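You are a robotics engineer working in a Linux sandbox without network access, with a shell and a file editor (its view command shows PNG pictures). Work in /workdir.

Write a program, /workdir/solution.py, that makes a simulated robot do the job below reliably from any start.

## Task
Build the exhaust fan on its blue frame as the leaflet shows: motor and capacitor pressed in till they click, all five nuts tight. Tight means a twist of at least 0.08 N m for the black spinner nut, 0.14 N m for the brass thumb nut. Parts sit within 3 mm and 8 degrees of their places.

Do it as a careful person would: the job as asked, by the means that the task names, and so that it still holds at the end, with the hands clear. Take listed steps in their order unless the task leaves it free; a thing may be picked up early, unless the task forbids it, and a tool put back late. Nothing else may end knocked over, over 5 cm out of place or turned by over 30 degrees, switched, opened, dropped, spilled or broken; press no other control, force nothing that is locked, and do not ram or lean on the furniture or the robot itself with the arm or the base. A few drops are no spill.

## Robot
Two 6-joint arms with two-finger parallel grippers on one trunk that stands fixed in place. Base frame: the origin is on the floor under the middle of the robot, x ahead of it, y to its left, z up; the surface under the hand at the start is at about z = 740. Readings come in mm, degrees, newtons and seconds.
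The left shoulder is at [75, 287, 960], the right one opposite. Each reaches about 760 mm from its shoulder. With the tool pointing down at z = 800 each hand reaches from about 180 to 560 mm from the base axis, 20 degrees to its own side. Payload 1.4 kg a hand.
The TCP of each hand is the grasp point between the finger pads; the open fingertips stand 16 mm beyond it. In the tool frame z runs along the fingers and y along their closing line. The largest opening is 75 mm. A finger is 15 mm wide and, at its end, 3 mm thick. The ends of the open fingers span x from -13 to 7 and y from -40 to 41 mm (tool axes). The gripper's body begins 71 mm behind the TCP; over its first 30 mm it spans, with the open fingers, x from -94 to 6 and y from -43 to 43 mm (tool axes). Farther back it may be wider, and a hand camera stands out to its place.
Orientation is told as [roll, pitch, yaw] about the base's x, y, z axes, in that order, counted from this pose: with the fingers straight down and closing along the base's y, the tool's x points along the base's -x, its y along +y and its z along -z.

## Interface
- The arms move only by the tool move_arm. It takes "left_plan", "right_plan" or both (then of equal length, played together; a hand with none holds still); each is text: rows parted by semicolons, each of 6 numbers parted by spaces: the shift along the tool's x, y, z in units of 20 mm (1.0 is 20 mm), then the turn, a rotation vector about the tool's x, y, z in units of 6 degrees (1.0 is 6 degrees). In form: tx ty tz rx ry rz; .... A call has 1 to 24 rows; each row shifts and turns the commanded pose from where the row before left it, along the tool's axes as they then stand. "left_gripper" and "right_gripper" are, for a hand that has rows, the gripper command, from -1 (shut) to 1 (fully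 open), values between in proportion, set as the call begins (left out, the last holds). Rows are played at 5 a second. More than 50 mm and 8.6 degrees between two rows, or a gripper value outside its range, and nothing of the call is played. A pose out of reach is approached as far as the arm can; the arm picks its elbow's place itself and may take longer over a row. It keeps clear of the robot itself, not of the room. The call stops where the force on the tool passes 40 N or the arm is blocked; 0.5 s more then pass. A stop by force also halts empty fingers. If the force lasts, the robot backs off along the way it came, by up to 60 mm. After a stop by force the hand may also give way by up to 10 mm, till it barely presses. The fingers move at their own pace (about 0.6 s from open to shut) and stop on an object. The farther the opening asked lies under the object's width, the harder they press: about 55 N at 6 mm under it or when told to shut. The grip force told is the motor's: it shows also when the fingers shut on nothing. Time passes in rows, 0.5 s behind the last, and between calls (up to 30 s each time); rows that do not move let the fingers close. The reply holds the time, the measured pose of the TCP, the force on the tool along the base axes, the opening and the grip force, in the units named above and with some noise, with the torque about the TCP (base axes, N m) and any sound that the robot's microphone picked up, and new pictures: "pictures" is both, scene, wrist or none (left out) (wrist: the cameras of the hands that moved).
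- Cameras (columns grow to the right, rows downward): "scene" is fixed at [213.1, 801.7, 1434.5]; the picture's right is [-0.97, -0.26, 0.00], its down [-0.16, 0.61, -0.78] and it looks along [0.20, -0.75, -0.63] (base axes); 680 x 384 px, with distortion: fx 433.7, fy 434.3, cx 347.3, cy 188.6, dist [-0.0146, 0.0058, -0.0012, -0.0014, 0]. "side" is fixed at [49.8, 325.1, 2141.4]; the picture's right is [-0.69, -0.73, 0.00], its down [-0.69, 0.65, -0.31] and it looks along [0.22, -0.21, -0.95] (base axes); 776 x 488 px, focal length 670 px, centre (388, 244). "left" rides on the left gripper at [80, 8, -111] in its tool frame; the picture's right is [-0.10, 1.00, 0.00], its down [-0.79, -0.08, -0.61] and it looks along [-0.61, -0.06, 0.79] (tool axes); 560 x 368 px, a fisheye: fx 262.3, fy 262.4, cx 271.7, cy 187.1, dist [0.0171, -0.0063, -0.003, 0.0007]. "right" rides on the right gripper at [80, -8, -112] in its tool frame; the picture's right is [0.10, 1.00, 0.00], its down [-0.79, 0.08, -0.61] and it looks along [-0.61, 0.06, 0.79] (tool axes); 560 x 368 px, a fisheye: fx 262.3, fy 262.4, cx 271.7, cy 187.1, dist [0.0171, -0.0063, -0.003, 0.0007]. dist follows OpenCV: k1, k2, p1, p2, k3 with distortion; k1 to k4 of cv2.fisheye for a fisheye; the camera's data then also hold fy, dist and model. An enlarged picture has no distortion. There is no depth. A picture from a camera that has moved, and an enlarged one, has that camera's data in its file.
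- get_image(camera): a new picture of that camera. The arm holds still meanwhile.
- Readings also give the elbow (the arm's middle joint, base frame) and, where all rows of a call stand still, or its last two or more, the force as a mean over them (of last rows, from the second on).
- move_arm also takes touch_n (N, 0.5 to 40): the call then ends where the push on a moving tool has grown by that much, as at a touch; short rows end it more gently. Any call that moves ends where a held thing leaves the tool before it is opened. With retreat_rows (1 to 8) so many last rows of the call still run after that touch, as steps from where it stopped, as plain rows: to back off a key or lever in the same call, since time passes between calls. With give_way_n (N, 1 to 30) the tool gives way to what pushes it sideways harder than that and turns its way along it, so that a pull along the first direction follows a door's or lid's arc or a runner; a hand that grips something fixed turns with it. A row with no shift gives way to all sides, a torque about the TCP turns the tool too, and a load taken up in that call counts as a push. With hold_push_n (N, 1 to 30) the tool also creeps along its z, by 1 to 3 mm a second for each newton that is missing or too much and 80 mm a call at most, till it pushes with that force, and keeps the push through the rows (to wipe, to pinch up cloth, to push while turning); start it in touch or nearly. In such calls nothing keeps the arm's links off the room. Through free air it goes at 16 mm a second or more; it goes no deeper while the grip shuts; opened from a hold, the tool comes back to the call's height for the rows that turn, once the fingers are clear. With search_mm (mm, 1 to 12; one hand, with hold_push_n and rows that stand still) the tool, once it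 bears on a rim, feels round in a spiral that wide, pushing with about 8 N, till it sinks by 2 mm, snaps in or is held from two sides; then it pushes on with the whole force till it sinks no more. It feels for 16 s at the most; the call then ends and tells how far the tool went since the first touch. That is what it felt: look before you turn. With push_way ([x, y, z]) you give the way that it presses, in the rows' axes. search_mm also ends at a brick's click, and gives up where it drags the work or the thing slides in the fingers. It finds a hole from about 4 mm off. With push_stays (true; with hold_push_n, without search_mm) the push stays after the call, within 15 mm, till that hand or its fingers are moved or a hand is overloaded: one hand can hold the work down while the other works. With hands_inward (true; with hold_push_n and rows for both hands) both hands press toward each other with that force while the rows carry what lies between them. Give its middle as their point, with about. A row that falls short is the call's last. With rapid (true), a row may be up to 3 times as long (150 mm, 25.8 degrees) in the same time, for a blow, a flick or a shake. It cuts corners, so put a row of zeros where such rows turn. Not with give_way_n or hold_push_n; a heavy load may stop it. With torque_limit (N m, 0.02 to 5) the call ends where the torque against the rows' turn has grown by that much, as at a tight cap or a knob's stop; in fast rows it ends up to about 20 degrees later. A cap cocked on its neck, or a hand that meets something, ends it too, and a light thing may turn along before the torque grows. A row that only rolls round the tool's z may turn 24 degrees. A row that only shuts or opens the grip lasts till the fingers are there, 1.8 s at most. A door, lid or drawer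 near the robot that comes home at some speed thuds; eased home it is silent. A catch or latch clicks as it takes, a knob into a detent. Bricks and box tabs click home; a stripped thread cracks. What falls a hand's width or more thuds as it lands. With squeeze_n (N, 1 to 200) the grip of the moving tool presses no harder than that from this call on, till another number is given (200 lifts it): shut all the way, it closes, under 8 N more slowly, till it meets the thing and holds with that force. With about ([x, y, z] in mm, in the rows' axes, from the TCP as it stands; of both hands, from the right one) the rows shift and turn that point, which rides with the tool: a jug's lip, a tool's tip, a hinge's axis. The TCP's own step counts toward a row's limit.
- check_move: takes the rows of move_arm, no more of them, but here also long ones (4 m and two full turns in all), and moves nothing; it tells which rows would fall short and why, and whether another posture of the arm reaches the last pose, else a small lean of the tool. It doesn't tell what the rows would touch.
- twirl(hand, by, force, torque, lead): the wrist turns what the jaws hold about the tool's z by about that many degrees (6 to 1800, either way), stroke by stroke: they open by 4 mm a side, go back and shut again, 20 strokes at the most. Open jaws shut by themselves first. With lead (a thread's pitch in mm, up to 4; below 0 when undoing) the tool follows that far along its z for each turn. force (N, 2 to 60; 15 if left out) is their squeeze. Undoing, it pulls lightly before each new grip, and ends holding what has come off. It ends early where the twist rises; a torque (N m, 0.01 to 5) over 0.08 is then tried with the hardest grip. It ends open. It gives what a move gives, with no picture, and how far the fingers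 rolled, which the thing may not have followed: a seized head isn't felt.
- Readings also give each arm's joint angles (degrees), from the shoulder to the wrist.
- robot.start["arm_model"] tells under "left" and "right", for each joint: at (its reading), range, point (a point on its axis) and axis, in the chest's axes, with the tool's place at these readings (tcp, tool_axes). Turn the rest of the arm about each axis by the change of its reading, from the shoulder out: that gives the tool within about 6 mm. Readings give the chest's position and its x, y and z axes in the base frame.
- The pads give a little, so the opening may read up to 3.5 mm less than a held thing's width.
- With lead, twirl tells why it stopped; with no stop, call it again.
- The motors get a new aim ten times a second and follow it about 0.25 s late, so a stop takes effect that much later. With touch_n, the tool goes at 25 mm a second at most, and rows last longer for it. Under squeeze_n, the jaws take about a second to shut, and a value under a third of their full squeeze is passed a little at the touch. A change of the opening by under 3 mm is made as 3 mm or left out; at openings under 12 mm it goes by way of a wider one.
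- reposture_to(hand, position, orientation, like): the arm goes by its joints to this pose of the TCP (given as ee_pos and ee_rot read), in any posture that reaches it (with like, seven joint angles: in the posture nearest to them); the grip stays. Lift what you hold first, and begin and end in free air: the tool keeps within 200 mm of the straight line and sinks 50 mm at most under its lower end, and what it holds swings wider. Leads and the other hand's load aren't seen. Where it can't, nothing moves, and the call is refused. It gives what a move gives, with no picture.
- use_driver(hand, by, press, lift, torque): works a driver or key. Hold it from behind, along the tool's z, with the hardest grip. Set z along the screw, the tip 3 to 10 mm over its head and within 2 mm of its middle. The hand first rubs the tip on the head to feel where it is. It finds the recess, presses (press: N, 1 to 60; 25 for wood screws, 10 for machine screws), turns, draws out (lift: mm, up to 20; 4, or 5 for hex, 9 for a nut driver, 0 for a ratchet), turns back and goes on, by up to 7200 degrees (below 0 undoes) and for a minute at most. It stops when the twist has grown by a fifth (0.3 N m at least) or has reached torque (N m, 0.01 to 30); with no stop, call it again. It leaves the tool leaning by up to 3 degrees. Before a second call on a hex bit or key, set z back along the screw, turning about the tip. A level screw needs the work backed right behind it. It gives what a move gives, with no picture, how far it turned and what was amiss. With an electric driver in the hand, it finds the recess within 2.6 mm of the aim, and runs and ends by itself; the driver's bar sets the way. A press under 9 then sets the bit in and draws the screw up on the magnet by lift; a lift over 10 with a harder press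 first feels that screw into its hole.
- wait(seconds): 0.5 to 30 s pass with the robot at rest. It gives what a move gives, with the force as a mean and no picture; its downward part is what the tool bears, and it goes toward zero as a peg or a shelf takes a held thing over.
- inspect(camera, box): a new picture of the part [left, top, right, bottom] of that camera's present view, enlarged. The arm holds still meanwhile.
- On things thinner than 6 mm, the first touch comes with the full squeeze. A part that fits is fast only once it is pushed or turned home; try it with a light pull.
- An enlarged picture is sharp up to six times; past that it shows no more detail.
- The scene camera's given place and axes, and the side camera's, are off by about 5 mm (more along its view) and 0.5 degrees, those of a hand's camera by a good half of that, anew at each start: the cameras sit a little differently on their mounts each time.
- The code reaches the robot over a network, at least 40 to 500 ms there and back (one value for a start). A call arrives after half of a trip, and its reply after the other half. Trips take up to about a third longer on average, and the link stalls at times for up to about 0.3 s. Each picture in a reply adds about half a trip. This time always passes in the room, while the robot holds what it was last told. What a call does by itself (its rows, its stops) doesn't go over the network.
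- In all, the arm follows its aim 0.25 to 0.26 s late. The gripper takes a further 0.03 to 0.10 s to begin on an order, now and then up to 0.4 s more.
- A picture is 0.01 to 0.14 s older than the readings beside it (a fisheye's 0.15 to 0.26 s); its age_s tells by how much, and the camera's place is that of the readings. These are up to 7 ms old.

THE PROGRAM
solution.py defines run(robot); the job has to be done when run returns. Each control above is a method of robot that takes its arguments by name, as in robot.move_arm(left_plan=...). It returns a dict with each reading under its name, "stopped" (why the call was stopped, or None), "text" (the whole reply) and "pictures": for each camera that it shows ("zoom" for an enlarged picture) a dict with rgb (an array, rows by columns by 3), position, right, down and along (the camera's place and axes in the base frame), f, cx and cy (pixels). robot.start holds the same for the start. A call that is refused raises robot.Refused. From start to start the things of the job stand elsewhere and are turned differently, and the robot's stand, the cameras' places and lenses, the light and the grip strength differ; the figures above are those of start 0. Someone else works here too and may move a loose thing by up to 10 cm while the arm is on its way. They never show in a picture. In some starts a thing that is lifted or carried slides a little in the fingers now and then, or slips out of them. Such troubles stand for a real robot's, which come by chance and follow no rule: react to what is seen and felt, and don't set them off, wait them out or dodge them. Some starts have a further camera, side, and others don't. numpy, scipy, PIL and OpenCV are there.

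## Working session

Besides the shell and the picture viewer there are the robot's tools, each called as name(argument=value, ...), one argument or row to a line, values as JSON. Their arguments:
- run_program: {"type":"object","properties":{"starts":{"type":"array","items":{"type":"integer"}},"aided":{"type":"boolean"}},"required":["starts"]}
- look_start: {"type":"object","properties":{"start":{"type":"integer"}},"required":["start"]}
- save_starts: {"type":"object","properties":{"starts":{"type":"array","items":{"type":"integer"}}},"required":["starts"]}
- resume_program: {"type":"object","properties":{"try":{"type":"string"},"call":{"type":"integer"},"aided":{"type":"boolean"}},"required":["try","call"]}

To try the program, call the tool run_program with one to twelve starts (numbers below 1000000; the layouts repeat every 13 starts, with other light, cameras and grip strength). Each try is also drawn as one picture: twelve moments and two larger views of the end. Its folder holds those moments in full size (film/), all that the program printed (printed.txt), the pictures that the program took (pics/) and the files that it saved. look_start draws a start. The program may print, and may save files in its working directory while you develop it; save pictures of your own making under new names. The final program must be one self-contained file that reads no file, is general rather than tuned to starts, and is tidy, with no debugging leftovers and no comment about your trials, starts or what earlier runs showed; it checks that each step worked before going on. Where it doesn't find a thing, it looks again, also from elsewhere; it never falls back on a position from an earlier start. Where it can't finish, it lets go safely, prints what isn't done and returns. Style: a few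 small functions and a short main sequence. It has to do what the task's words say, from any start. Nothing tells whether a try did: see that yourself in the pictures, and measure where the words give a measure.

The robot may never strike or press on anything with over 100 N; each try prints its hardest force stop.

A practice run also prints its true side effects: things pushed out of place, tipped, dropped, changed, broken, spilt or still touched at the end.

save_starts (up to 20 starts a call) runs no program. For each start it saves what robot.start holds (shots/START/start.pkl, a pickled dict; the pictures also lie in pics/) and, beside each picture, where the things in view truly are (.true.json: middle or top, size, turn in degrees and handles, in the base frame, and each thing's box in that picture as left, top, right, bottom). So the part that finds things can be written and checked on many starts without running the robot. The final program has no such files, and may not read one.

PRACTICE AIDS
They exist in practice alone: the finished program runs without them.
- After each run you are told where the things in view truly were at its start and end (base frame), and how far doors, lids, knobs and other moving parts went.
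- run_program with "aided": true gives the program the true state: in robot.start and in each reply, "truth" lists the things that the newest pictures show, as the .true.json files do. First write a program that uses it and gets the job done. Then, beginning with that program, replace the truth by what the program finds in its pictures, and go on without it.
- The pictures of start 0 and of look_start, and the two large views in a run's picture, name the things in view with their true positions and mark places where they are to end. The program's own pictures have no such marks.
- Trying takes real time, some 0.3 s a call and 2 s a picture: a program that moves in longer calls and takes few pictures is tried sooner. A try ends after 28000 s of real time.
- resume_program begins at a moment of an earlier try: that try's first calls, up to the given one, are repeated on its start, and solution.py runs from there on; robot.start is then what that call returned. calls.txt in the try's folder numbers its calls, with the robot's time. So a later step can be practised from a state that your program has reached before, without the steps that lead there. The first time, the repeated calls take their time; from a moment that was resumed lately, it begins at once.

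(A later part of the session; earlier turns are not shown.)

```bash
cd /workdir && cat src/10_geometry.py src/20_solids.py src/30_parts.py
```

```text
"""Builds the exhaust fan on its blue frame. Lengths are in mm, angles in degrees, poses are 4 x 4."""
import itertools
from contextlib import suppress
from copy import copy
from dataclasses import dataclass, replace
from functools import cache, cached_property, partial

import cv2
import numpy as np
from scipy.ndimage import binary_fill_holes
from scipy.optimize import least_squares
from scipy.spatial import ConvexHull

# ---------------------------------------------------------------- poses and arm kinematics

TABLE = 740.0
UP = np.array([0.0, 0.0, 1.0])
FINGERS_DOWN = np.diag([-1.0, 1.0, -1.0])
SHOULDER = {"left": np.array([60.0, 300.0, 960.0]), "right": np.array([60.0, -300.0, 960.0])}
UPPER_ARM, FOREARM, WRIST_LINK, WRIST_TO_TCP = 264.0, (245.0, 0.0, 60.0), 74.03, (44.0, 0.0, 166.3)
JOINT_LOW = np.array([-140, -85, 30, -85, -85, -115])
JOINT_HIGH = np.array([140, 115, 172, 85, 85, 115])


class Trouble(Exception):
    """A step did not work out."""


class OutOfReach(Trouble):
    """The arm did not follow its rows."""


def norm(v, axis=None):
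    return np.linalg.norm(v, axis=axis)


def unit(v):
    return np.asarray(v, float) / (norm(v) + 1e-12)


def turn(x=0.0, y=0.0, z=0.0):
    """The rotation matrix of a rotation vector."""
    return cv2.Rodrigues(np.radians([float(x), float(y), float(z)]))[0]


def turn_of(rotation):
    return np.degrees(cv2.Rodrigues(np.ascontiguousarray(rotation[:3, :3]))[0].ravel())


def angle_between(a, b):
    return np.degrees(np.arccos(np.clip(unit(a) @ unit(b), -1, 1)))


def bearing(v):
    return np.degrees(np.arctan2(v[1], v[0]))


def pose(position=(0, 0, 0), rotation=np.eye(3)):
    result = np.eye(4)
    result[:3, :3], result[:3, 3] = rotation, position
    return result


def inverse(p):
    return pose(-p[:3, :3].T @ p[:3, 3], p[:3, :3].T)


def spun(angle):
    return pose(rotation=turn(z=angle))


def on_table(p):
    """The pose laid flat on the table."""
    return pose((*p[:2, 3], TABLE), turn(z=bearing(p[:, 0])))


def carry(p, points):
    return np.asarray(points, float) @ p[:3, :3].T + p[:3, 3]


def moved(p, change):
    """The pose shifted by change[:3] and turned about its origin by change[3:], if given, in the outer axes."""
    return pose(p[:3, 3] + change[:3], turn(*change[3:]) @ p[:3, :3])


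def raised(p, height):
    return moved(p, height * UP)


def change_to(goal, start):
    return np.r_[goal[:3, 3] - start[:3, 3], turn_of(goal[:3, :3] @ start[:3, :3].T)]


def tool_axes(yaw, lean=0.0):
    """Fingers down, leaning toward the bearing yaw; the hand's camera is on the opposite side."""
    return turn(z=yaw) @ turn(y=-lean) @ FINGERS_DOWN


def forward(side, joints):
    a, b, c, d, e, f = joints
    swing = turn(z=a)
    wrist_axes = turn(y=b + c + d - 180)
    wrist = [20, 0, 0] + turn(y=b)[:, 2] * UPPER_ARM + turn(y=b + c - 90) @ FOREARM - wrist_axes[:, 2] * WRIST_LINK
    axes = swing @ wrist_axes @ turn(x=e) @ FINGERS_DOWN @ turn(z=f)
    return pose(SHOULDER[side] + swing @ wrist + axes @ WRIST_TO_TCP, axes)


def joints_for(side, tool):
    """The joint angles for a tool pose, or for a stack of them; beyond the arm's reach the elbow comes out straight."""
    x, y, z = (tool[..., :3, 3] - tool[..., :3, :3] @ WRIST_TO_TCP - SHOULDER[side]).T
    a = np.arctan2(y, x)
    ahead, left, up = (tool[..., row, :3].T for row in range(3))
    ahead, left = np.cos(a) * ahead + np.sin(a) * left, np.cos(a) * left - np.sin(a) * ahead
    e, pitch = np.arcsin(np.clip(left[2], -1, 1)), np.arctan2(-ahead[2], -up[2])
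    f = np.arctan2((ahead[0] * np.sin(pitch) + up[0] * np.cos(pitch)) * np.sin(e) + left[0] * np.cos(e),
                   up[0] * np.sin(pitch) - ahead[0] * np.cos(pitch))
    out, z = np.hypot(x, y) + WRIST_LINK * np.sin(pitch) - 20, z + WRIST_LINK * np.cos(pitch)
    forearm = norm(FOREARM)
    bend = np.arccos(np.clip((out ** 2 + z ** 2 - UPPER_ARM ** 2 - forearm ** 2) / (2 * UPPER_ARM * forearm), -1, 1))
    b = np.arctan2(out, z) - np.arctan2(forearm * np.sin(bend), UPPER_ARM + forearm * np.cos(bend))
    c = bend + np.arctan2(FOREARM[2], FOREARM[0])
    return np.degrees([a, b, c, pitch + np.pi - b - c, e, f]).T


# ---------------------------------------------------------------- solids and their edges
# An edge sample is a row of six numbers: a point and the edge's direction there.

def line(a, b, step=2.0):
    a, b = np.array(a, float), np.array(b, float)
    count = int(max(2, norm(b - a) // step))
    return np.c_[a + np.outer((np.arange(count) + 0.5) / count, b - a), np.tile(unit(b - a), (count, 1))]


def lines(corners, step=2.0):
    return np.vstack([line(a, b, step) for a, b in zip(corners, corners[1:])])


def ring(radius, z, at=(0, 0), span=(0, 360)):
    count = int((12 + 6 * radius ** 0.6) * (span[1] - span[0]) / 360)
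    a = np.radians(span[0] + (span[1] - span[0]) * (np.arange(count) + 0.5) / count)
    return np.c_[at[0] + radius * np.cos(a), at[1] + radius * np.sin(a), a * 0 + z, -np.sin(a), np.cos(a), a * 0]


def carry_edges(p, edges):
    return np.c_[carry(p, edges[:, :3]), edges[:, 3:] @ p[:3, :3].T]


def quartered(edges):
    return np.vstack([carry_edges(spun(90 * k), edges) for k in range(4)])


def faces_of(corners):
    return np.unique(ConvexHull(corners).equations.round(6), axis=0)


class Lathe:
    """A convex outline of (radius, height) corners, spun about an upright axis. Its edges are rings and the limbs of
    its side; where its corners are rounded, other rings show from the side than from above."""

    def __init__(self, corners, at=(0, 0), rings=None, limbs=None, span=(0, 360), side_rings=None):
        corners = np.array(corners, float)
        self.at = np.array(at, float)
        solid = corners[:, 0].min() == 0
        self.faces = faces_of(np.vstack([corners, corners * [-1, 1]]) if solid else corners)
        self.radius = corners[:, 0].max()
        heights = corners[corners[:, 0] == self.radius, 1]
        self.limbs = [(heights.min(), heights.max())] if limbs is None else limbs
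        rings = corners[corners[:, 0] > 0] if rings is None else rings
        self.rings = [ring(r, z, at, span) for r, z in rings]
        self.side_rings = [ring(r, z, at, span) for r, z in side_rings or rings]
        outline = lines(np.c_[corners, corners[:, 0] * 0][list(range(len(corners))) + [0]], 5)
        self.points = np.vstack([ring(r, z, at)[::2 if r > 8 else 5, :3] for r, z in np.r_[outline[:, :2], corners]])

    def distance(self, points):
        flat = np.c_[np.hypot(*(points[:, :2] - self.at).T), points[:, 2]]
        return (flat @ self.faces[:, :2].T + self.faces[:, 2]).max(1)

    def edges(self, eye):
        away = eye[:2] - self.at
        half = np.arccos(min(1, self.radius / (norm(away) + 1e-9)))
        angles = np.arctan2(away[1], away[0]) + np.array([-half, half])
        sides = self.at + self.radius * np.c_[np.cos(angles), np.sin(angles)]
        limbs = [line([*p, low], [*p, high], 1.5 + (high - low) / 25)
                 for p in sides for low, high in self.limbs if high - low > 2]
        return (self.rings if eye[2] > 0.8 * norm(away) else self.side_rings) + limbs


class Block:
    """The convex hull of some corners, less some upright round holes (x, y, radius)."""

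    def __init__(self, corners, holes=()):
        self.corners, self.holes = np.array(corners, float), holes
        self.faces = faces_of(self.corners)
        axes = [np.linspace(a, b, int((b - a) / 7) + 2) for a, b in zip(self.corners.min(0), self.corners.max(0))]
        grid = np.array(list(itertools.product(*axes)))
        self.points = np.vstack([self.corners, grid[abs(self.distance(grid) + 1.9) < 2]])

    def distance(self, points):
        outer = (points @ self.faces[:, :3].T + self.faces[:, 3]).max(1)
        return np.max([outer] + [radius - norm(points[:, :2] - (x, y), 1) for x, y, radius in self.holes], 0)

    def edges(self, eye):
        return []


def bulk(corners, at=(0, 0)):
    """A round solid that takes up room but shows no edges."""
    return Lathe(corners, at, rings=[], limbs=[])


def box(xs, ys, zs, holes=()):
    return Block(list(itertools.product(xs, ys, zs)), holes)


class Shape:
    """Some solids, and further edges (marks) that show on them."""

    def __init__(self, *solids, marks=()):
        self.solids, self.marks = solids, list(marks)
        self.points = np.vstack([solid.points for solid in solids])
        self.middle = (self.points.min(0) + self.points.max(0)) / 2
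        self.reach = norm(self.points - self.middle, 1).max()

    def distance(self, points):
        return np.min([solid.distance(points) for solid in self.solids], 0)

    def skin(self, step):
        """Points all over its surface, about a step apart."""
        axes = [np.linspace(a, b, int((b - a) / step) + 2) for a, b in zip(self.points.min(0), self.points.max(0))]
        grid = np.stack(np.meshgrid(*axes), -1).reshape(-1, 3)
        depth = self.distance(grid)
        return grid[(depth < 0.3 * step) & (depth > -0.9 * step)]

    @cached_property
    def fine_points(self):
        return self.skin(1.8)

    def edges(self, eye):
        return np.vstack(self.marks + [edge for solid in self.solids for edge in solid.edges(eye)])

    def hides(self, points, eye, margin):
        """Which of the points it hides from the eye, if grown by the margin."""
        rays = eye - points
        rays /= norm(rays, 1)[:, None]
        closest = ((self.middle - points) * rays).sum(1)
        near = norm(points + rays * closest[:, None] - self.middle, 1) < self.reach + margin
        along = np.maximum(closest - self.reach, 0.5)
        end = np.minimum(closest + self.reach, norm(eye - points, 1))
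        hidden = np.zeros(len(points), bool)
        open_rays = np.flatnonzero(near & (along < end))
        while len(open_rays):
            gap = self.distance(points[open_rays] + rays[open_rays] * along[open_rays, None]) - margin
            hidden[open_rays] = gap < 0
            along[open_rays] += np.maximum(gap, 0.7)
            open_rays = open_rays[(gap >= 0) & (along[open_rays] < end[open_rays])]
        return hidden


# ---------------------------------------------------------------- the hand and the fan's parts

FINGER_TIP = [(x, y, z) for x, z, thick in ((6.9, 16.3, 2.8), (-5.6, 16.3, 2.8), (-14, 5.7, 4.5), (6.9, -12.5, 7.6),
                                            (-31, -12.5, 7.6)) for y in (0, thick)]
FINGER_ROOT = [(x, y, z) for x, z, thick in ((6.9, -12.5, 7.6), (-31, -12.5, 7.6), (6.9, -66, 29), (-94, -66, 29))
               for y in (0.5, thick)]
FINGER_EDGES = np.vstack([
    lines([(-5.6, 0.17, 15), (-14, -0.14, 3.25), (-32, 1.04, -14.2)]), line((6, 0.9, 16.3), (6, 2.1, 16.3), 0.15),
    lines([(6.9, 3.25, 12.3), (6.9, 5.2, 1), (6.9, 7.59, -12.5), (6.9, 10.72, -20.2), (6.9, 18.1, -38)])])
FINGERS = {side: Shape(*(Block(np.array(piece) * [1, side, 1]) for piece in (FINGER_TIP, FINGER_ROOT)))
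           for side in (1, -1)}
PALM = Shape(box((-94, 9), (-50, 50), (-101, -66)), box((-82, -6), (-38, 38), (-270, -101)))
CAMERA = Shape(Block(carry(pose((80, 0, -111), turn(y=-37.5)), box((-20, 20), (-30, 30), (-30, 2)).corners)),
               box((-10, 70), (-16, 16), (-150, -120)))


def hand_shapes(tool, opening):
    return [(PALM, tool)] + [(finger, tool @ pose((0, side * opening / 2, 0))) for side, finger in FINGERS.items()]


def hand_corners(tool, opening):
    shapes = hand_shapes(tool, opening) + [(CAMERA, tool)]
    return np.vstack([carry(place, solid.corners) for shape, place in shapes for solid in shape.solids])


def finger_outline(opening):
    """The fingers' outline as the hand's camera sees it."""
    edges = FINGER_EDGES + [0, opening / 2, 0, 0, 0, 0]
    return Shape(box((-1, 1), (-1, 1), (0, 2)), marks=[edges, edges * [1, -1, 1, 1, -1, 1]])


@dataclass(eq=False)
class Kind:
    """A kind of part. Its origin is in the middle of its foot, and its z axis points up when it is in place."""
    name: str
    shape: Shape
    colour: str
    paint: np.ndarray  # points that have this colour
    patch: tuple  # the least and the greatest size of its colour's patch in a picture
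    width: float = 0  # between the fingers
    pinches: tuple = ()  # the height of the grip, and how far the fingertips reach past it; the best first
    count: int = 1
    symmetry: int = 0  # the turn after which it looks the same; 0 if it is round
    tilts: tuple = (0,)  # the angles of its axis from upright at which it can rest
    room: float = 5.5  # beside each finger on the way in
    pinch_aside: float = 0


@dataclass(eq=False)
class Part:
    kind: Kind
    place: np.ndarray
    held: np.ndarray = None  # its pose in the tool's axes while a hand has it
    seat: np.ndarray = None  # its pose in the frame's axes once it is built in
    step: object = None  # the step of the leaflet that built it in
    rise: float = 0  # how far above its seat it still is
    clicked: bool = False
    fast: bool = False  # pressed home or screwed tight, if it needs to be
    done: bool = False  # fast, and seen in its place
    label: float = 0  # the evidence that its pose has the right end up

    @property
    def shape(self):
        return self.kind.shape

    @property
    def points(self):
        return carry(self.place, self.shape.points)

    @property
    def middle(self):
        return carry(self.place, self.shape.middle)

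    @property
    def tilt(self):
        return angle_between(self.place[:3, 2], UP)

    def distance(self, point):
        return self.shape.distance(carry(inverse(self.place), [point]))[0]


def dots(*rings):
    return np.vstack([ring(radius, z)[:, :3] for radius, z in rings])


def border(z):
    return quartered(line([77, -72, z], [77, 72, z], 6))[:, :3]


STUDS = [(x, y) for x in (-66.0, 66.0) for y in (-66.0, 66.0)]
STUD_TOP, SHAFT_TOP, SMALL_CUP = 100.1, 97.0, (52.9, 0.0)
SQUARE = quartered(line([80, -70, 0], [80, 70, 0], 5))


def frame_shape():
    spokes = [carry_edges(spun(90 * k), line([34, side * half, 5], [55, side * half, 5], 4))
              for k, half in enumerate((12.5, 7.05, 7.05, 7.05)) for side in (1, -1)]
    cups = [Lathe([(inner, 0), (outer, 0), (outer, top), (inner, top)], at, [(outer, top), (inner, top)], [], span)
            for inner, outer, top, at, span in ((25.4, 29.6, 20.45, (0, 0), (-70, 250)),
                                                (10.35, 12.87, 18.5, SMALL_CUP, (0, 360)))]
    studs = [Lathe([(0, 5), (2.9, 5), (2.9, STUD_TOP - 0.6), (2.4, STUD_TOP), (0, STUD_TOP)], stud,
                   [(2.4, STUD_TOP)], [(6, 20), (88, 99)]) for stud in STUDS]
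    return Shape(box((-80, 80), (-80, 80), (0, 5), [(0, 0, 65.8)]), box((-66, 66), (-7.05, 7.05), (0, 5)),
                 box((-7.05, 7.05), (-66, 66), (0, 5)), box((0, 66), (-12.5, 12.5), (0, 5)), *cups, *studs,
                 marks=[SQUARE + [0, 0, 5, 0, 0, 0], quartered(ring(65.8, 5, span=(18, 72)))] + spokes)


MOTOR_BODY = Shape(Lathe([(0, 0), (23.1, 0), (25, 1.9), (25, 34.1), (23.1, 36), (0, 36)]),
                   Lathe([(0, 36), (7.7, 36), (7.7, 39), (0, 39)], rings=[(7.7, 39)], limbs=[]),
                   Lathe([(0, 39), (3.92, 39), (3.92, 80.7), (0, 80.7)], rings=[(3.92, 80.7)]),
                   Lathe([(0, 80), (2.75, 80), (2.75, 91.4), (2.3, 92), (0, 92)], rings=[(2.3, 92)], limbs=[(83, 91)]))


def motor_marks():
    """The edges of the motor's key, its two screws and its label."""
    key = [(-5.8, -24.35), (-5.8, -34.8), (5.8, -34.8), (5.8, -24.35)]
    label = [turn(z=angle)[:2, 0] * 25.1 for angle in (-71.5, 45.5)]
    return ([lines([(x, y, z) for x, y in key], 1.2) for z in (2.4, 22)] + [line((*p, 2.4), (*p, 22), 1.6) for p in key]
            + [ring(4, 36.7, at) for at in ((-11.8, -12.1), (11.8, 12.1))]
            + [ring(25.1, z, span=(-71.5, 45.5)) for z in (17.9, 31.9)] + [line((*p, 17.9), (*p, 31.9)) for p in label])


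def guard_shape():
    arm = [carry_edges(spun(45), line([70, y, 2], [83, y, 2], 3)) for y in (-5.4, 5.4)]
    lug = np.vstack([ring(3.5, 2.2, (66, 66)), ring(9.7, 2.2, (66, 66), (-80, 170))] + arm)
    lugs = [Block(carry(spun(45 + 90 * k), box((60, 102), (-5, 5), (0, 1.9)).corners)) for k in range(4)]
    return Shape(Lathe([(0, 25), (20.65, 25), (20.65, 37), (19.5, 39), (0, 39)], rings=[(19.05, 39), (4.65, 39)]),
                 bulk([(0, 0), (66, 0), (52, 15), (21, 25), (0, 25)]), *lugs, marks=[ring(67.2, 2.2), quartered(lug)])


def duct_shape():
    return Shape(box((-80, 80), (-80, 80), (30, 33), [(0, 0, 61)] + [(*stud, 3.8) for stud in STUDS]),
                 Lathe([(61, 0), (63.5, 0), (63.5, 33), (61, 33)], rings=[(61, 0), (61, 33)], limbs=[]),
                 marks=[SQUARE + [0, 0, 33, 0, 0, 0], quartered(ring(3.8, 33, (66, 66)))])


FRAME = Kind("frame", frame_shape(), "blue", border(5), (60, 200), 59.2, ((16, 8), (17, 6), (18, 5)),
             symmetry=360, room=4)
ROTOR = Kind("rotor", Shape(Lathe([(4.44, 0), (17.9, 0), (17.9, 18), (4.44, 18)], rings=[(17.9, 18)], limbs=[]),
                            Lathe([(4.44, 18), (11.85, 18), (11.85, 30), (4.44, 30)]),
                            bulk([(17, 0), (55, 0), (55, 17.5), (17, 17.5)])),
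             "red", dots((8, 30), (15, 18)), (45, 140), 23.7, ((25.5, 5), (27, 4), (28, 3.5)), tilts=(0, 180))
GUARD = Kind("guard", guard_shape(), "blue", dots((8, 39), (13, 39)), (18, 55), 43, ((33, 6), (35, 5), (36, 4)),
             symmetry=90)
DUCT = Kind("duct", duct_shape(), "white", border(33), (130, 270), 19, ((31.5, 5),),
            symmetry=90, room=4.5, pinch_aside=70.5)
MOTOR = Kind("motor", Shape(*MOTOR_BODY.solids, box((-5.8, 5.8), (-34.8, -24), (2.4, 22)), marks=motor_marks()),
             "grey", dots((25, 6), (25, 14), (12, 36)), (45, 125), 7.9, ((52, 9), (60, 9)),
             symmetry=360, tilts=(0, 90), room=8)
SPACER = Kind("spacer",
              Shape(Lathe([(3.43, 1.2), (4.63, 0), (6.98, 0), (6.98, 75.7), (6.76, 76), (4.63, 76), (3.43, 74.8)],
                          rings=[(6.98, 0), (4.63, 0), (3.43, 1.2), (6.85, 76), (4.63, 76), (3.43, 74.8)])),
              "grey", dots((5.7, 76), (5.7, 0)), (7, 95), 14, ((64, 10), (66, 4)), count=4, tilts=(0, 90))
CAPACITOR = Kind("capacitor",
                 Shape(Lathe([(0, 0), (8.45, 0), (9.93, 1.3), (9.93, 38.6), (8.5, 40), (0, 40)], limbs=[(2, 17)]),
                       Lathe([(0, 17.85), (10.2, 17.85), (10.2, 33.85), (0, 33.85)])),
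                 "grey", dots((10, 6), (10, 13), (5, 40), (5, 0)), (19, 75), 20.3, ((30, 7), (30, 4)),
                 tilts=(0, 90, 180))
SPINNER = Kind("spinner nut", Shape(Lathe([(0, 2), (12.9, 2), (12.9, 14.1), (10.85, 18), (0, 18)]),
                                    bulk([(0, 0), (8, 0), (8, 2), (0, 2)]), marks=[ring(3, 0), ring(3.4, 0)]),
               "black", dots((13, 9), (7, 18), (9, 2)), (19, 48), 25.8, ((9.5, 6.5), (11, 4.5)), tilts=(0, 90, 180))
NUT = Kind("thumb nut", Shape(Lathe([(3.42, 5), (10.9, 5), (11.35, 6), (11.35, 15), (3.42, 15)],
                                    rings=[(11.35, 6), (11.3, 15), (3.42, 15)],
                                    side_rings=[(11.05, 5), (11.05, 14.85), (3.5, 15)]),
                              Lathe([(3.42, 0), (6.9, 0), (6.9, 5), (3.42, 5)], rings=[(6.6, 0), (3.5, 0)])),
           "yellow", dots((7.5, 15), (9, 5), (11.4, 10.5)), (10, 60), 22.5, ((10.5, 7.5), (10.5, 5), (11.5, 4)),
           count=4, tilts=(0, 50, 90, 180))
COLLAR = Kind("collar", Shape(Lathe([(4.38, 0.6), (5, 0), (8.88, 0), (8.88, 12), (5, 12), (4.38, 11.4)],
                                    rings=[(8.88, 0.4), (4.38, 0.6), (8.88, 11.8), (4.38, 11.4)])),
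              "yellow", dots((7, 12), (7, 0), (8.9, 6)), (10, 60), 17.7, ((7.5, 5), (9, 4), (10, 3.5)),
              tilts=(0, 90))
PEGS = [bulk([(0, 8), (3, 8), (3, 24), (0, 24)], (45, y)) for y in (-75, -25, 25, 75)]
BOARD_RIM = lines([(-75, -100, 8), (75, -100, 8), (75, 100, 8), (-75, 100, 8), (-75, -100, 8)], 5)
BOARD = Kind("board", Shape(box((-75, 75), (-100, 100), (0, 8)), *PEGS, marks=[BOARD_RIM]),
             "any", dots((40, 8)), (0, 0))
SPINNER_ON_SHAFT = Lathe([(0, 88), (12.9, 88), (12.9, 100.1), (10.85, 104), (0, 104)])
FRAME_WITH_SPINNER = replace(FRAME, shape=Shape(*FRAME.shape.solids, SPINNER_ON_SHAFT, marks=FRAME.shape.marks))
FAN = replace(FRAME, shape=Shape(box((-86, 86), (-86, 86), (0, 104))))
LOOSE_KINDS = [ROTOR, GUARD, DUCT, MOTOR, SPACER, CAPACITOR, SPINNER, NUT, COLLAR]
```

```bash
cd /workdir && cat src/50_hand.py src/60_travel.py src/75_bench.py
```

```text
# ---------------------------------------------------------------- moving a hand

FULLY_OPEN = 74.9
GEAR_PLAY = np.array([0.15, 0, 0, 0.1, 0.1, 0.08])  # how far each link can trail its motor
FRICTION_TRAIL = np.array([0.06, 0.3, 0.2, 0.35, 0, 0.4])  # how far each sliding motor trails its aim
EAGERNESS = np.array([0.5, 0.5, 0.5, 0, 0, 0])  # by how many rows each joint follows sooner than the wrist


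def row_text(before, after):
    step = inverse(before) @ after
    return " ".join("%.5f" % value for value in np.r_[step[:3, 3] / 20, turn_of(step) / 6])


def too_long(path, rapid):
    """Whether a step between these poses is more than a row can do."""
    changes = np.array(list(map(change_to, path, path[1:]))) / (3 if rapid else 1)
    return norm(changes[:, :3], 1).max() > 49 or norm(changes[:, 3:], 1).max() > 8.4


def halved(start, path):
    return [joints for a, b in zip([start, *path], path) for joints in ((a + b) / 2, b)]


def nearest_on(path, reading):
    """Where along its path a stopped arm now aims."""
    between = [moved(a, change_to(b, a) * share) for a, b in zip(path, path[1:]) for share in np.linspace(0, 1, 25)]
    return min(between, key=lambda aim: norm(change_to(aim, reading)))


def in_step(start, path):
    """The path with the big joints held back, so that they keep time with the slower wrist."""
    if len(path) < 3:
        return path
    path = np.vstack([start, path, path[-1]])
    return path[1:] - EAGERNESS * np.diff(path, axis=0)


class Hand:
    """One arm. Its poses are true ones: the readings corrected by the errors found in calibration."""

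    def __init__(self, robot, side):
        self.robot, self.side, self.reply = robot, side, robot.start
        self.errors = np.zeros(12)  # six joint offsets, a shift of the shoulder, a turn of the camera
        self.aim, self.angles = self.reading, joints_for(side, self.reading)
        self.mount = inverse(self.reading) @ camera_pose(robot.start["pictures"][side])
        self.lens = robot.start["pictures"][side]
        self.gains = white_balance(self.lens["rgb"])
        self.load, self.plan, self.at_rest = None, None, True

    @property
    def reading(self):
        roll, pitch, yaw = self.reply[self.side + "_ee_rot"]
        return pose(self.reply[self.side + "_ee_pos"], turn(z=yaw) @ turn(y=pitch) @ turn(x=roll) @ FINGERS_DOWN)

    @property
    def opening(self):
        return self.reply[self.side + "_width"]

    @property
    def force(self):
        return np.array(self.reply[self.side + "_ft_force"])

    @property
    def twist(self):
        return self.reply[self.side + "_wrist_torque"][2]

    @property
    def strain(self):
        """How far the hand is from where it is aimed."""
        return change_to(self.aim, self.reading)

    @property
    def tool(self):
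        return self.corrected(self.angles)

    @property
    def goal(self):
        return self.corrected(joints_for(self.side, self.aim))

    def corrected(self, angles):
        return pose(self.errors[6:9]) @ forward(self.side, angles + self.errors[:6])

    def joints(self, tool):
        return joints_for(self.side, pose(-self.errors[6:9]) @ tool) - self.errors[:6]

    def slack(self, tool):
        """How many degrees the joint nearest to its limit has left at a pose."""
        joints = self.joints(tool)
        return np.minimum(joints - JOINT_LOW, JOINT_HIGH - joints).min(-1)

    def camera_at(self, tool):
        return tool @ pose(rotation=turn(*self.errors[9:])) @ self.mount

    def call(self, control, **arguments):
        try:
            self.reply, self.at_rest = getattr(self.robot, control)(**arguments), control == "wait"
        except self.robot.Refused as refusal:
            raise Trouble("the robot refused a call: %s" % refusal)
        if self.load and any(sound in str(self.reply.get("heard")) for sound in ("snap", "click")):
            self.load.clicked = True
        motors = joints_for(self.side, self.reading)
        self.angles = np.clip(self.angles, motors - GEAR_PLAY, motors + GEAR_PLAY)
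        return self.reply

    def rest(self):
        if not self.at_rest:
            self.call("wait", seconds=0.5)

    def play(self, path, opening=None, **options):
        """Plays joint angles as rows. Gives the reason if the arm was stopped."""
        if opening is not None:
            options[self.side + "_gripper"] = float(np.clip(2 * opening / FULLY_OPEN - 1, -1, 1))
        for first in range(0, len(path), 23):
            start = joints_for(self.side, self.aim)
            rows = in_step(start, np.clip(path[first:first + 23], JOINT_LOW, JOINT_HIGH))
            part = [self.aim] + [forward(self.side, joints) for joints in rows]
            if too_long(part, options.get("rapid")) and len(path) < 400:
                return self.play(halved(start, path[first:]), **options)
            options[self.side + "_plan"] = ";".join(map(row_text, part, part[1:]))
            stopped = self.call("move_arm", **options)["stopped"]
            self.aim = part[-1]
            if stopped:
                self.aim = self.reading if "measured" in stopped else nearest_on(part, self.reading)
                return stopped
            if "out of reach" in self.reply["text"] or norm(self.strain[:3]) > 40:
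                self.aim = self.reading
                raise OutOfReach("the %s arm could not go where it was sent" % self.side)
        return None

    def straight(self, start, end, step):
        change = change_to(end, start)
        count = int(max(norm(change[:3]) / step, norm(change[3:]) / min(7.5, step))) + 1
        return [self.joints(moved(start, change * (k + 1) / count)) for k in range(count)]

    def swung(self, start, end, step=40):
        first, last = self.joints(start), self.joints(end)
        for count in itertools.count(1 + int(abs(last - first).max() / 8)):
            path = np.linspace(first, last, count + 1)
            tools = [forward(self.side, joints) for joints in path]
            changes = np.array(list(map(change_to, tools, tools[1:])))
            if norm(changes[:, :3], 1).max() < step and norm(changes[:, 3:], 1).max() < 8:
                return list(path[1:])

    def shift(self, change, step=12, **options):
        return self.play(self.straight(self.goal, moved(self.goal, change), step), **options)

    def move(self, tool, step=12, **options):
        """Goes straight by what is missing to the pose."""
        return self.shift(change_to(tool, self.tool), step, **options)

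    def stay(self, rows=1, **options):
        return self.play([self.joints(self.goal)] * rows, **options)

    def relax(self):
        if norm(self.strain[:3]) > 3 or norm(self.strain[3:]) > 1.5:
            self.shift(-self.strain - np.r_[2 * UP, 0, 0, 0])

    def nudge(self, change):
        if self.shift(change) or norm(self.strain[:3]) > 30 or self.strain[2] < -18:
            raise Trouble("something is in the way of the %s hand" % self.side)

    def settle(self, tool, within, tries=4):
        gain, before = 0.9, np.zeros(6)
        for _ in range(tries):
            change = change_to(tool, self.tool)
            if norm(change[:3]) < within and norm(change[3:]) < within + 0.3:
                break
            gain *= 0.6 if change[:3] @ before[:3] < 0 else 1
            self.nudge(change * [1, 1, 1, 0.6, 0.6, 0.6] * gain)
            before = change

    def sink_to(self, tool, within, way=UP, tries=6):
        """Comes down to the pose in ever shorter steps: joints that keep sliding one way stick less."""
        for _ in range(tries):
            change = change_to(tool, self.tool)
            height = -change[:3] @ way
            aside = change[:3] + height * way
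            if norm(aside) < within and abs(height) < 1.5:
                break
            self.nudge(np.r_[0.6 * aside - 0.55 * height * way, 0.5 * change[3:]])

    def holds(self):
        return self.load is not None and -4.5 < self.opening - self.plan.width < 1.2

    def check_load(self):
        if not self.holds():
            raise Trouble("the %s has slipped out of the fingers" % self.load.kind.name)

    def view_blockers(self):
        load = [(self.load.shape, self.tool @ self.load.held)] if self.load else []
        return hand_shapes(self.tool, self.opening) + load

    def view(self, picture):
        balanced = np.clip(picture["rgb"] * self.gains, 0, 255).round().astype(np.uint8)
        return View(dict(picture, rgb=balanced), self.camera_at(self.tool), self.view_blockers())

    def zoom(self, points):
        """An enlarged picture that holds the points."""
        self.rest()
        lens = View(self.lens, self.camera_at(self.tool))
        pixels = lens.pixels(points)
        low, high = pixels.min(0), pixels.max(0)
        size = np.clip((high - low).max(), 80, lens.size[1])
        corner = np.clip((low + high - size) / 2, 0, lens.size - size)
        reply = self.robot.inspect(camera=self.side, box=[int(v) for v in np.r_[corner, corner + size]])
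        return self.view(reply["pictures"]["zoom"])

    def wide_view(self):
        self.rest()
        return self.view(self.robot.get_image(camera=self.side)["pictures"][self.side])


# ---------------------------------------------------------------- getting about

CLEAR_HEIGHT = TABLE + 145


def within_reach(hand, tool):
    inward = unit((SHOULDER[hand.side] - tool[:3, 3]) * [1, 1, 0])
    for _ in range(40):
        if hand.joints(tool)[2] > JOINT_LOW[2] + 3:
            break
        tool = moved(tool, 4 * inward)
    return tool


def hover(hand, tool):
    """The pose lifted till the hand and its load pass over everything."""
    points = hand_corners(tool, FULLY_OPEN)
    if hand.load:
        points = np.vstack([points, carry(tool @ hand.load.held, hand.load.shape.points)])
    return within_reach(hand, raised(tool, max(0, CLEAR_HEIGHT - points[:, 2].min())))


def route(hand, tool):
    """The joint angles of a way up, across above everything, and down to the pose."""
    start, end = hover(hand, hand.goal), hover(hand, tool)
    across = [hover(hand, hand.corrected(joints)) for joints in hand.swung(start, end, 34)]
    path = hand.straight(hand.goal, start, 25)
    for before, after in zip([start] + across, across):
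        path += hand.swung(before, after, 48)
    if norm(change_to(tool, end)) > 1:
        path += path[-1:] + hand.straight(end, tool, 25)
    return path


def travel(hand, tool, **options):
    """Goes to the pose; where the arm can't go on, it first steps toward the middle of its reach."""
    if norm(hand.strain[:3]) > 28 or norm(hand.strain[3:]) > 8:
        hand.aim = hand.reading
    for _ in range(4):
        try:
            stopped = hand.play(route(hand, tool), **options)
        except OutOfReach:
            outward = (hand.tool[:3, 3] - SHOULDER[hand.side]) * [1, 1, 0]
            hand.shift(30 * np.sign(340 - norm(outward)) * unit(outward) + 10 * UP)
            continue
        if stopped:
            raise Trouble("the %s arm was stopped on its way: %s" % (hand.side, stopped))
        return
    raise Trouble("the %s arm finds no way" % hand.side)


def park(hand):
    outward = 1 if hand.side == "left" else -1
    aside = pose(SHOULDER[hand.side] + [190, 130 * outward, 30], tool_axes(35 * outward))
    if norm(change_to(aside, hand.goal)) > 20:
        travel(hand, aside)


def look_pose(hand, point, distance, twist=0.0, slant=0.0):
    """A pose in free air from which the camera sees the point just beyond the fingertips, as steeply as it can."""
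    toward = bearing(point - SHOULDER[hand.side])
    for further, lean, share in itertools.product((0, 50, 100, 200), np.arange(slant - 10, 56, 5), (1, 0.5, 0)):
        axes = tool_axes(toward, lean) @ turn(z=twist * share)
        target = hand.mount[:3, 3] * [1, 0, 1] + (distance + further) * turn(y=-17)[:, 2]
        tool = pose(point - axes @ target, axes)
        if hand.slack(tool) > 6 and hand_corners(tool, FULLY_OPEN)[:, 2].min() > CLEAR_HEIGHT - 1:
            return tool
    raise Trouble("the %s camera has no view of %s" % (hand.side, point.round()))


def look(hand, point, distance, twist=0.0, slant=0.0):
    travel(hand, look_pose(hand, np.asarray(point, float), distance, twist, slant), opening=FULLY_OPEN)


# ---------------------------------------------------------------- what stands on the table

CELL, CORNER, CELLS = 2.0, np.array([0.0, -700.0]), (450, 700)
MARGINS = (1, 3, 5, 10)  # in cells


def cells_of(points):
    cells = np.clip(((points[..., :2] - CORNER) / CELL).round().astype(int), 0, np.array(CELLS) - 1)
    return cells[..., 0], cells[..., 1]


def depth_in(mask):
    return cv2.distanceTransform(mask.astype(np.uint8), cv2.DIST_L2, 5)


def disc(radius):
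    return cv2.getStructuringElement(cv2.MORPH_ELLIPSE, (2 * int(radius) + 1,) * 2)


GROUND = np.stack([*(np.indices(CELLS) * CELL + CORNER[:, None, None]), np.full(CELLS, TABLE)], -1)
ROBOT_HEIGHTS = np.select([GROUND[..., 0] < 120, GROUND[..., 0] < 170], [1240, 852], TABLE)  # its posts and its deck


class Bench:
    """The hands, the frame, the board and the parts, as last seen."""

    def __init__(self, hands):
        self.hands, self.frame, self.board, self.parts = hands, Part(FRAME, None), None, []
        self.stations = []  # the sightings from which the hands are calibrated
        self.site = None  # where the frame is to stand
        self.votes = np.zeros(CELLS, int)  # how much more often each cell was seen to be the table's top than not

    @property
    def bare(self):
        return self.votes > 0

    @property
    def inland(self):
        """A map of how far it is to the table's edge. That is straight, so what juts out from it doesn't count."""
        top = cv2.morphologyEx(np.uint8(binary_fill_holes(self.bare)), cv2.MORPH_OPEN, np.ones((61, 101)))
        return depth_in(top) * CELL

    @property
    def things(self):
        return [self.frame] + self.parts + ([self.board] if self.board else [])

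    @property
    def built(self):
        return [part for part in self.parts if part.seat is not None]

    def loose(self, kind):
        return [part for part in self.parts if part.kind is kind and part.seat is None]

    def built_in(self, kind):
        return next((part for part in self.built if part.kind is kind), None)

    def put(self, thing, place):
        thing.place = place
        for part in self.built if thing is self.frame else []:
            part.place = place @ part.seat

    def heights(self, *without):
        """A map of how high the things stand. Where the table ends at the back, the leaflet leans."""
        leaflet = np.minimum(1.5 * CELL * depth_in(~self.bare), 250) * (GROUND[..., 0] > 570)
        heights = (ROBOT_HEIGHTS + leaflet).astype(np.float32)
        for thing in self.things:
            if thing not in without and thing.held is None:
                points = carry(thing.place, thing.shape.fine_points).astype(np.float32)
                np.maximum.at(heights, cells_of(points), points[:, 2])
        return heights

    def reliefs(self, *without):
        """The map of heights, with the things grown by each of the margins."""
        heights = self.heights(*without)
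        return [cv2.dilate(heights, disc(margin)) for margin in MARGINS]

    def floor(self, point):
        on_board = self.board and self.board.distance((*point[:2], TABLE + 4)) < 0
        return TABLE + (8 if on_board else 0)

    def grounded(self, thing):
        """The thing's pose, put right in height so that it rests on what is under it."""
        on_fan = thing.seat is not None
        return raised(thing.place, 0 if on_fan else self.floor(thing.middle) - thing.points[:, 2].min())

    def blockers(self, *without):
        return [(thing.shape, thing.place) for thing in self.things
                if thing not in without and thing.held is None and thing.kind is not BOARD]

    def room(self, *without):
        """A map of how far it is to the nearest thing, step or edge."""
        heights = self.heights(*without)
        for shape, place in self.blockers(*without):
            cv2.fillConvexPoly(heights, cv2.convexHull(np.int32(np.c_[cells_of(carry(place, shape.points))[::-1]])), 0)
        return depth_in((self.inland > 15) & (heights == TABLE)) * CELL
```

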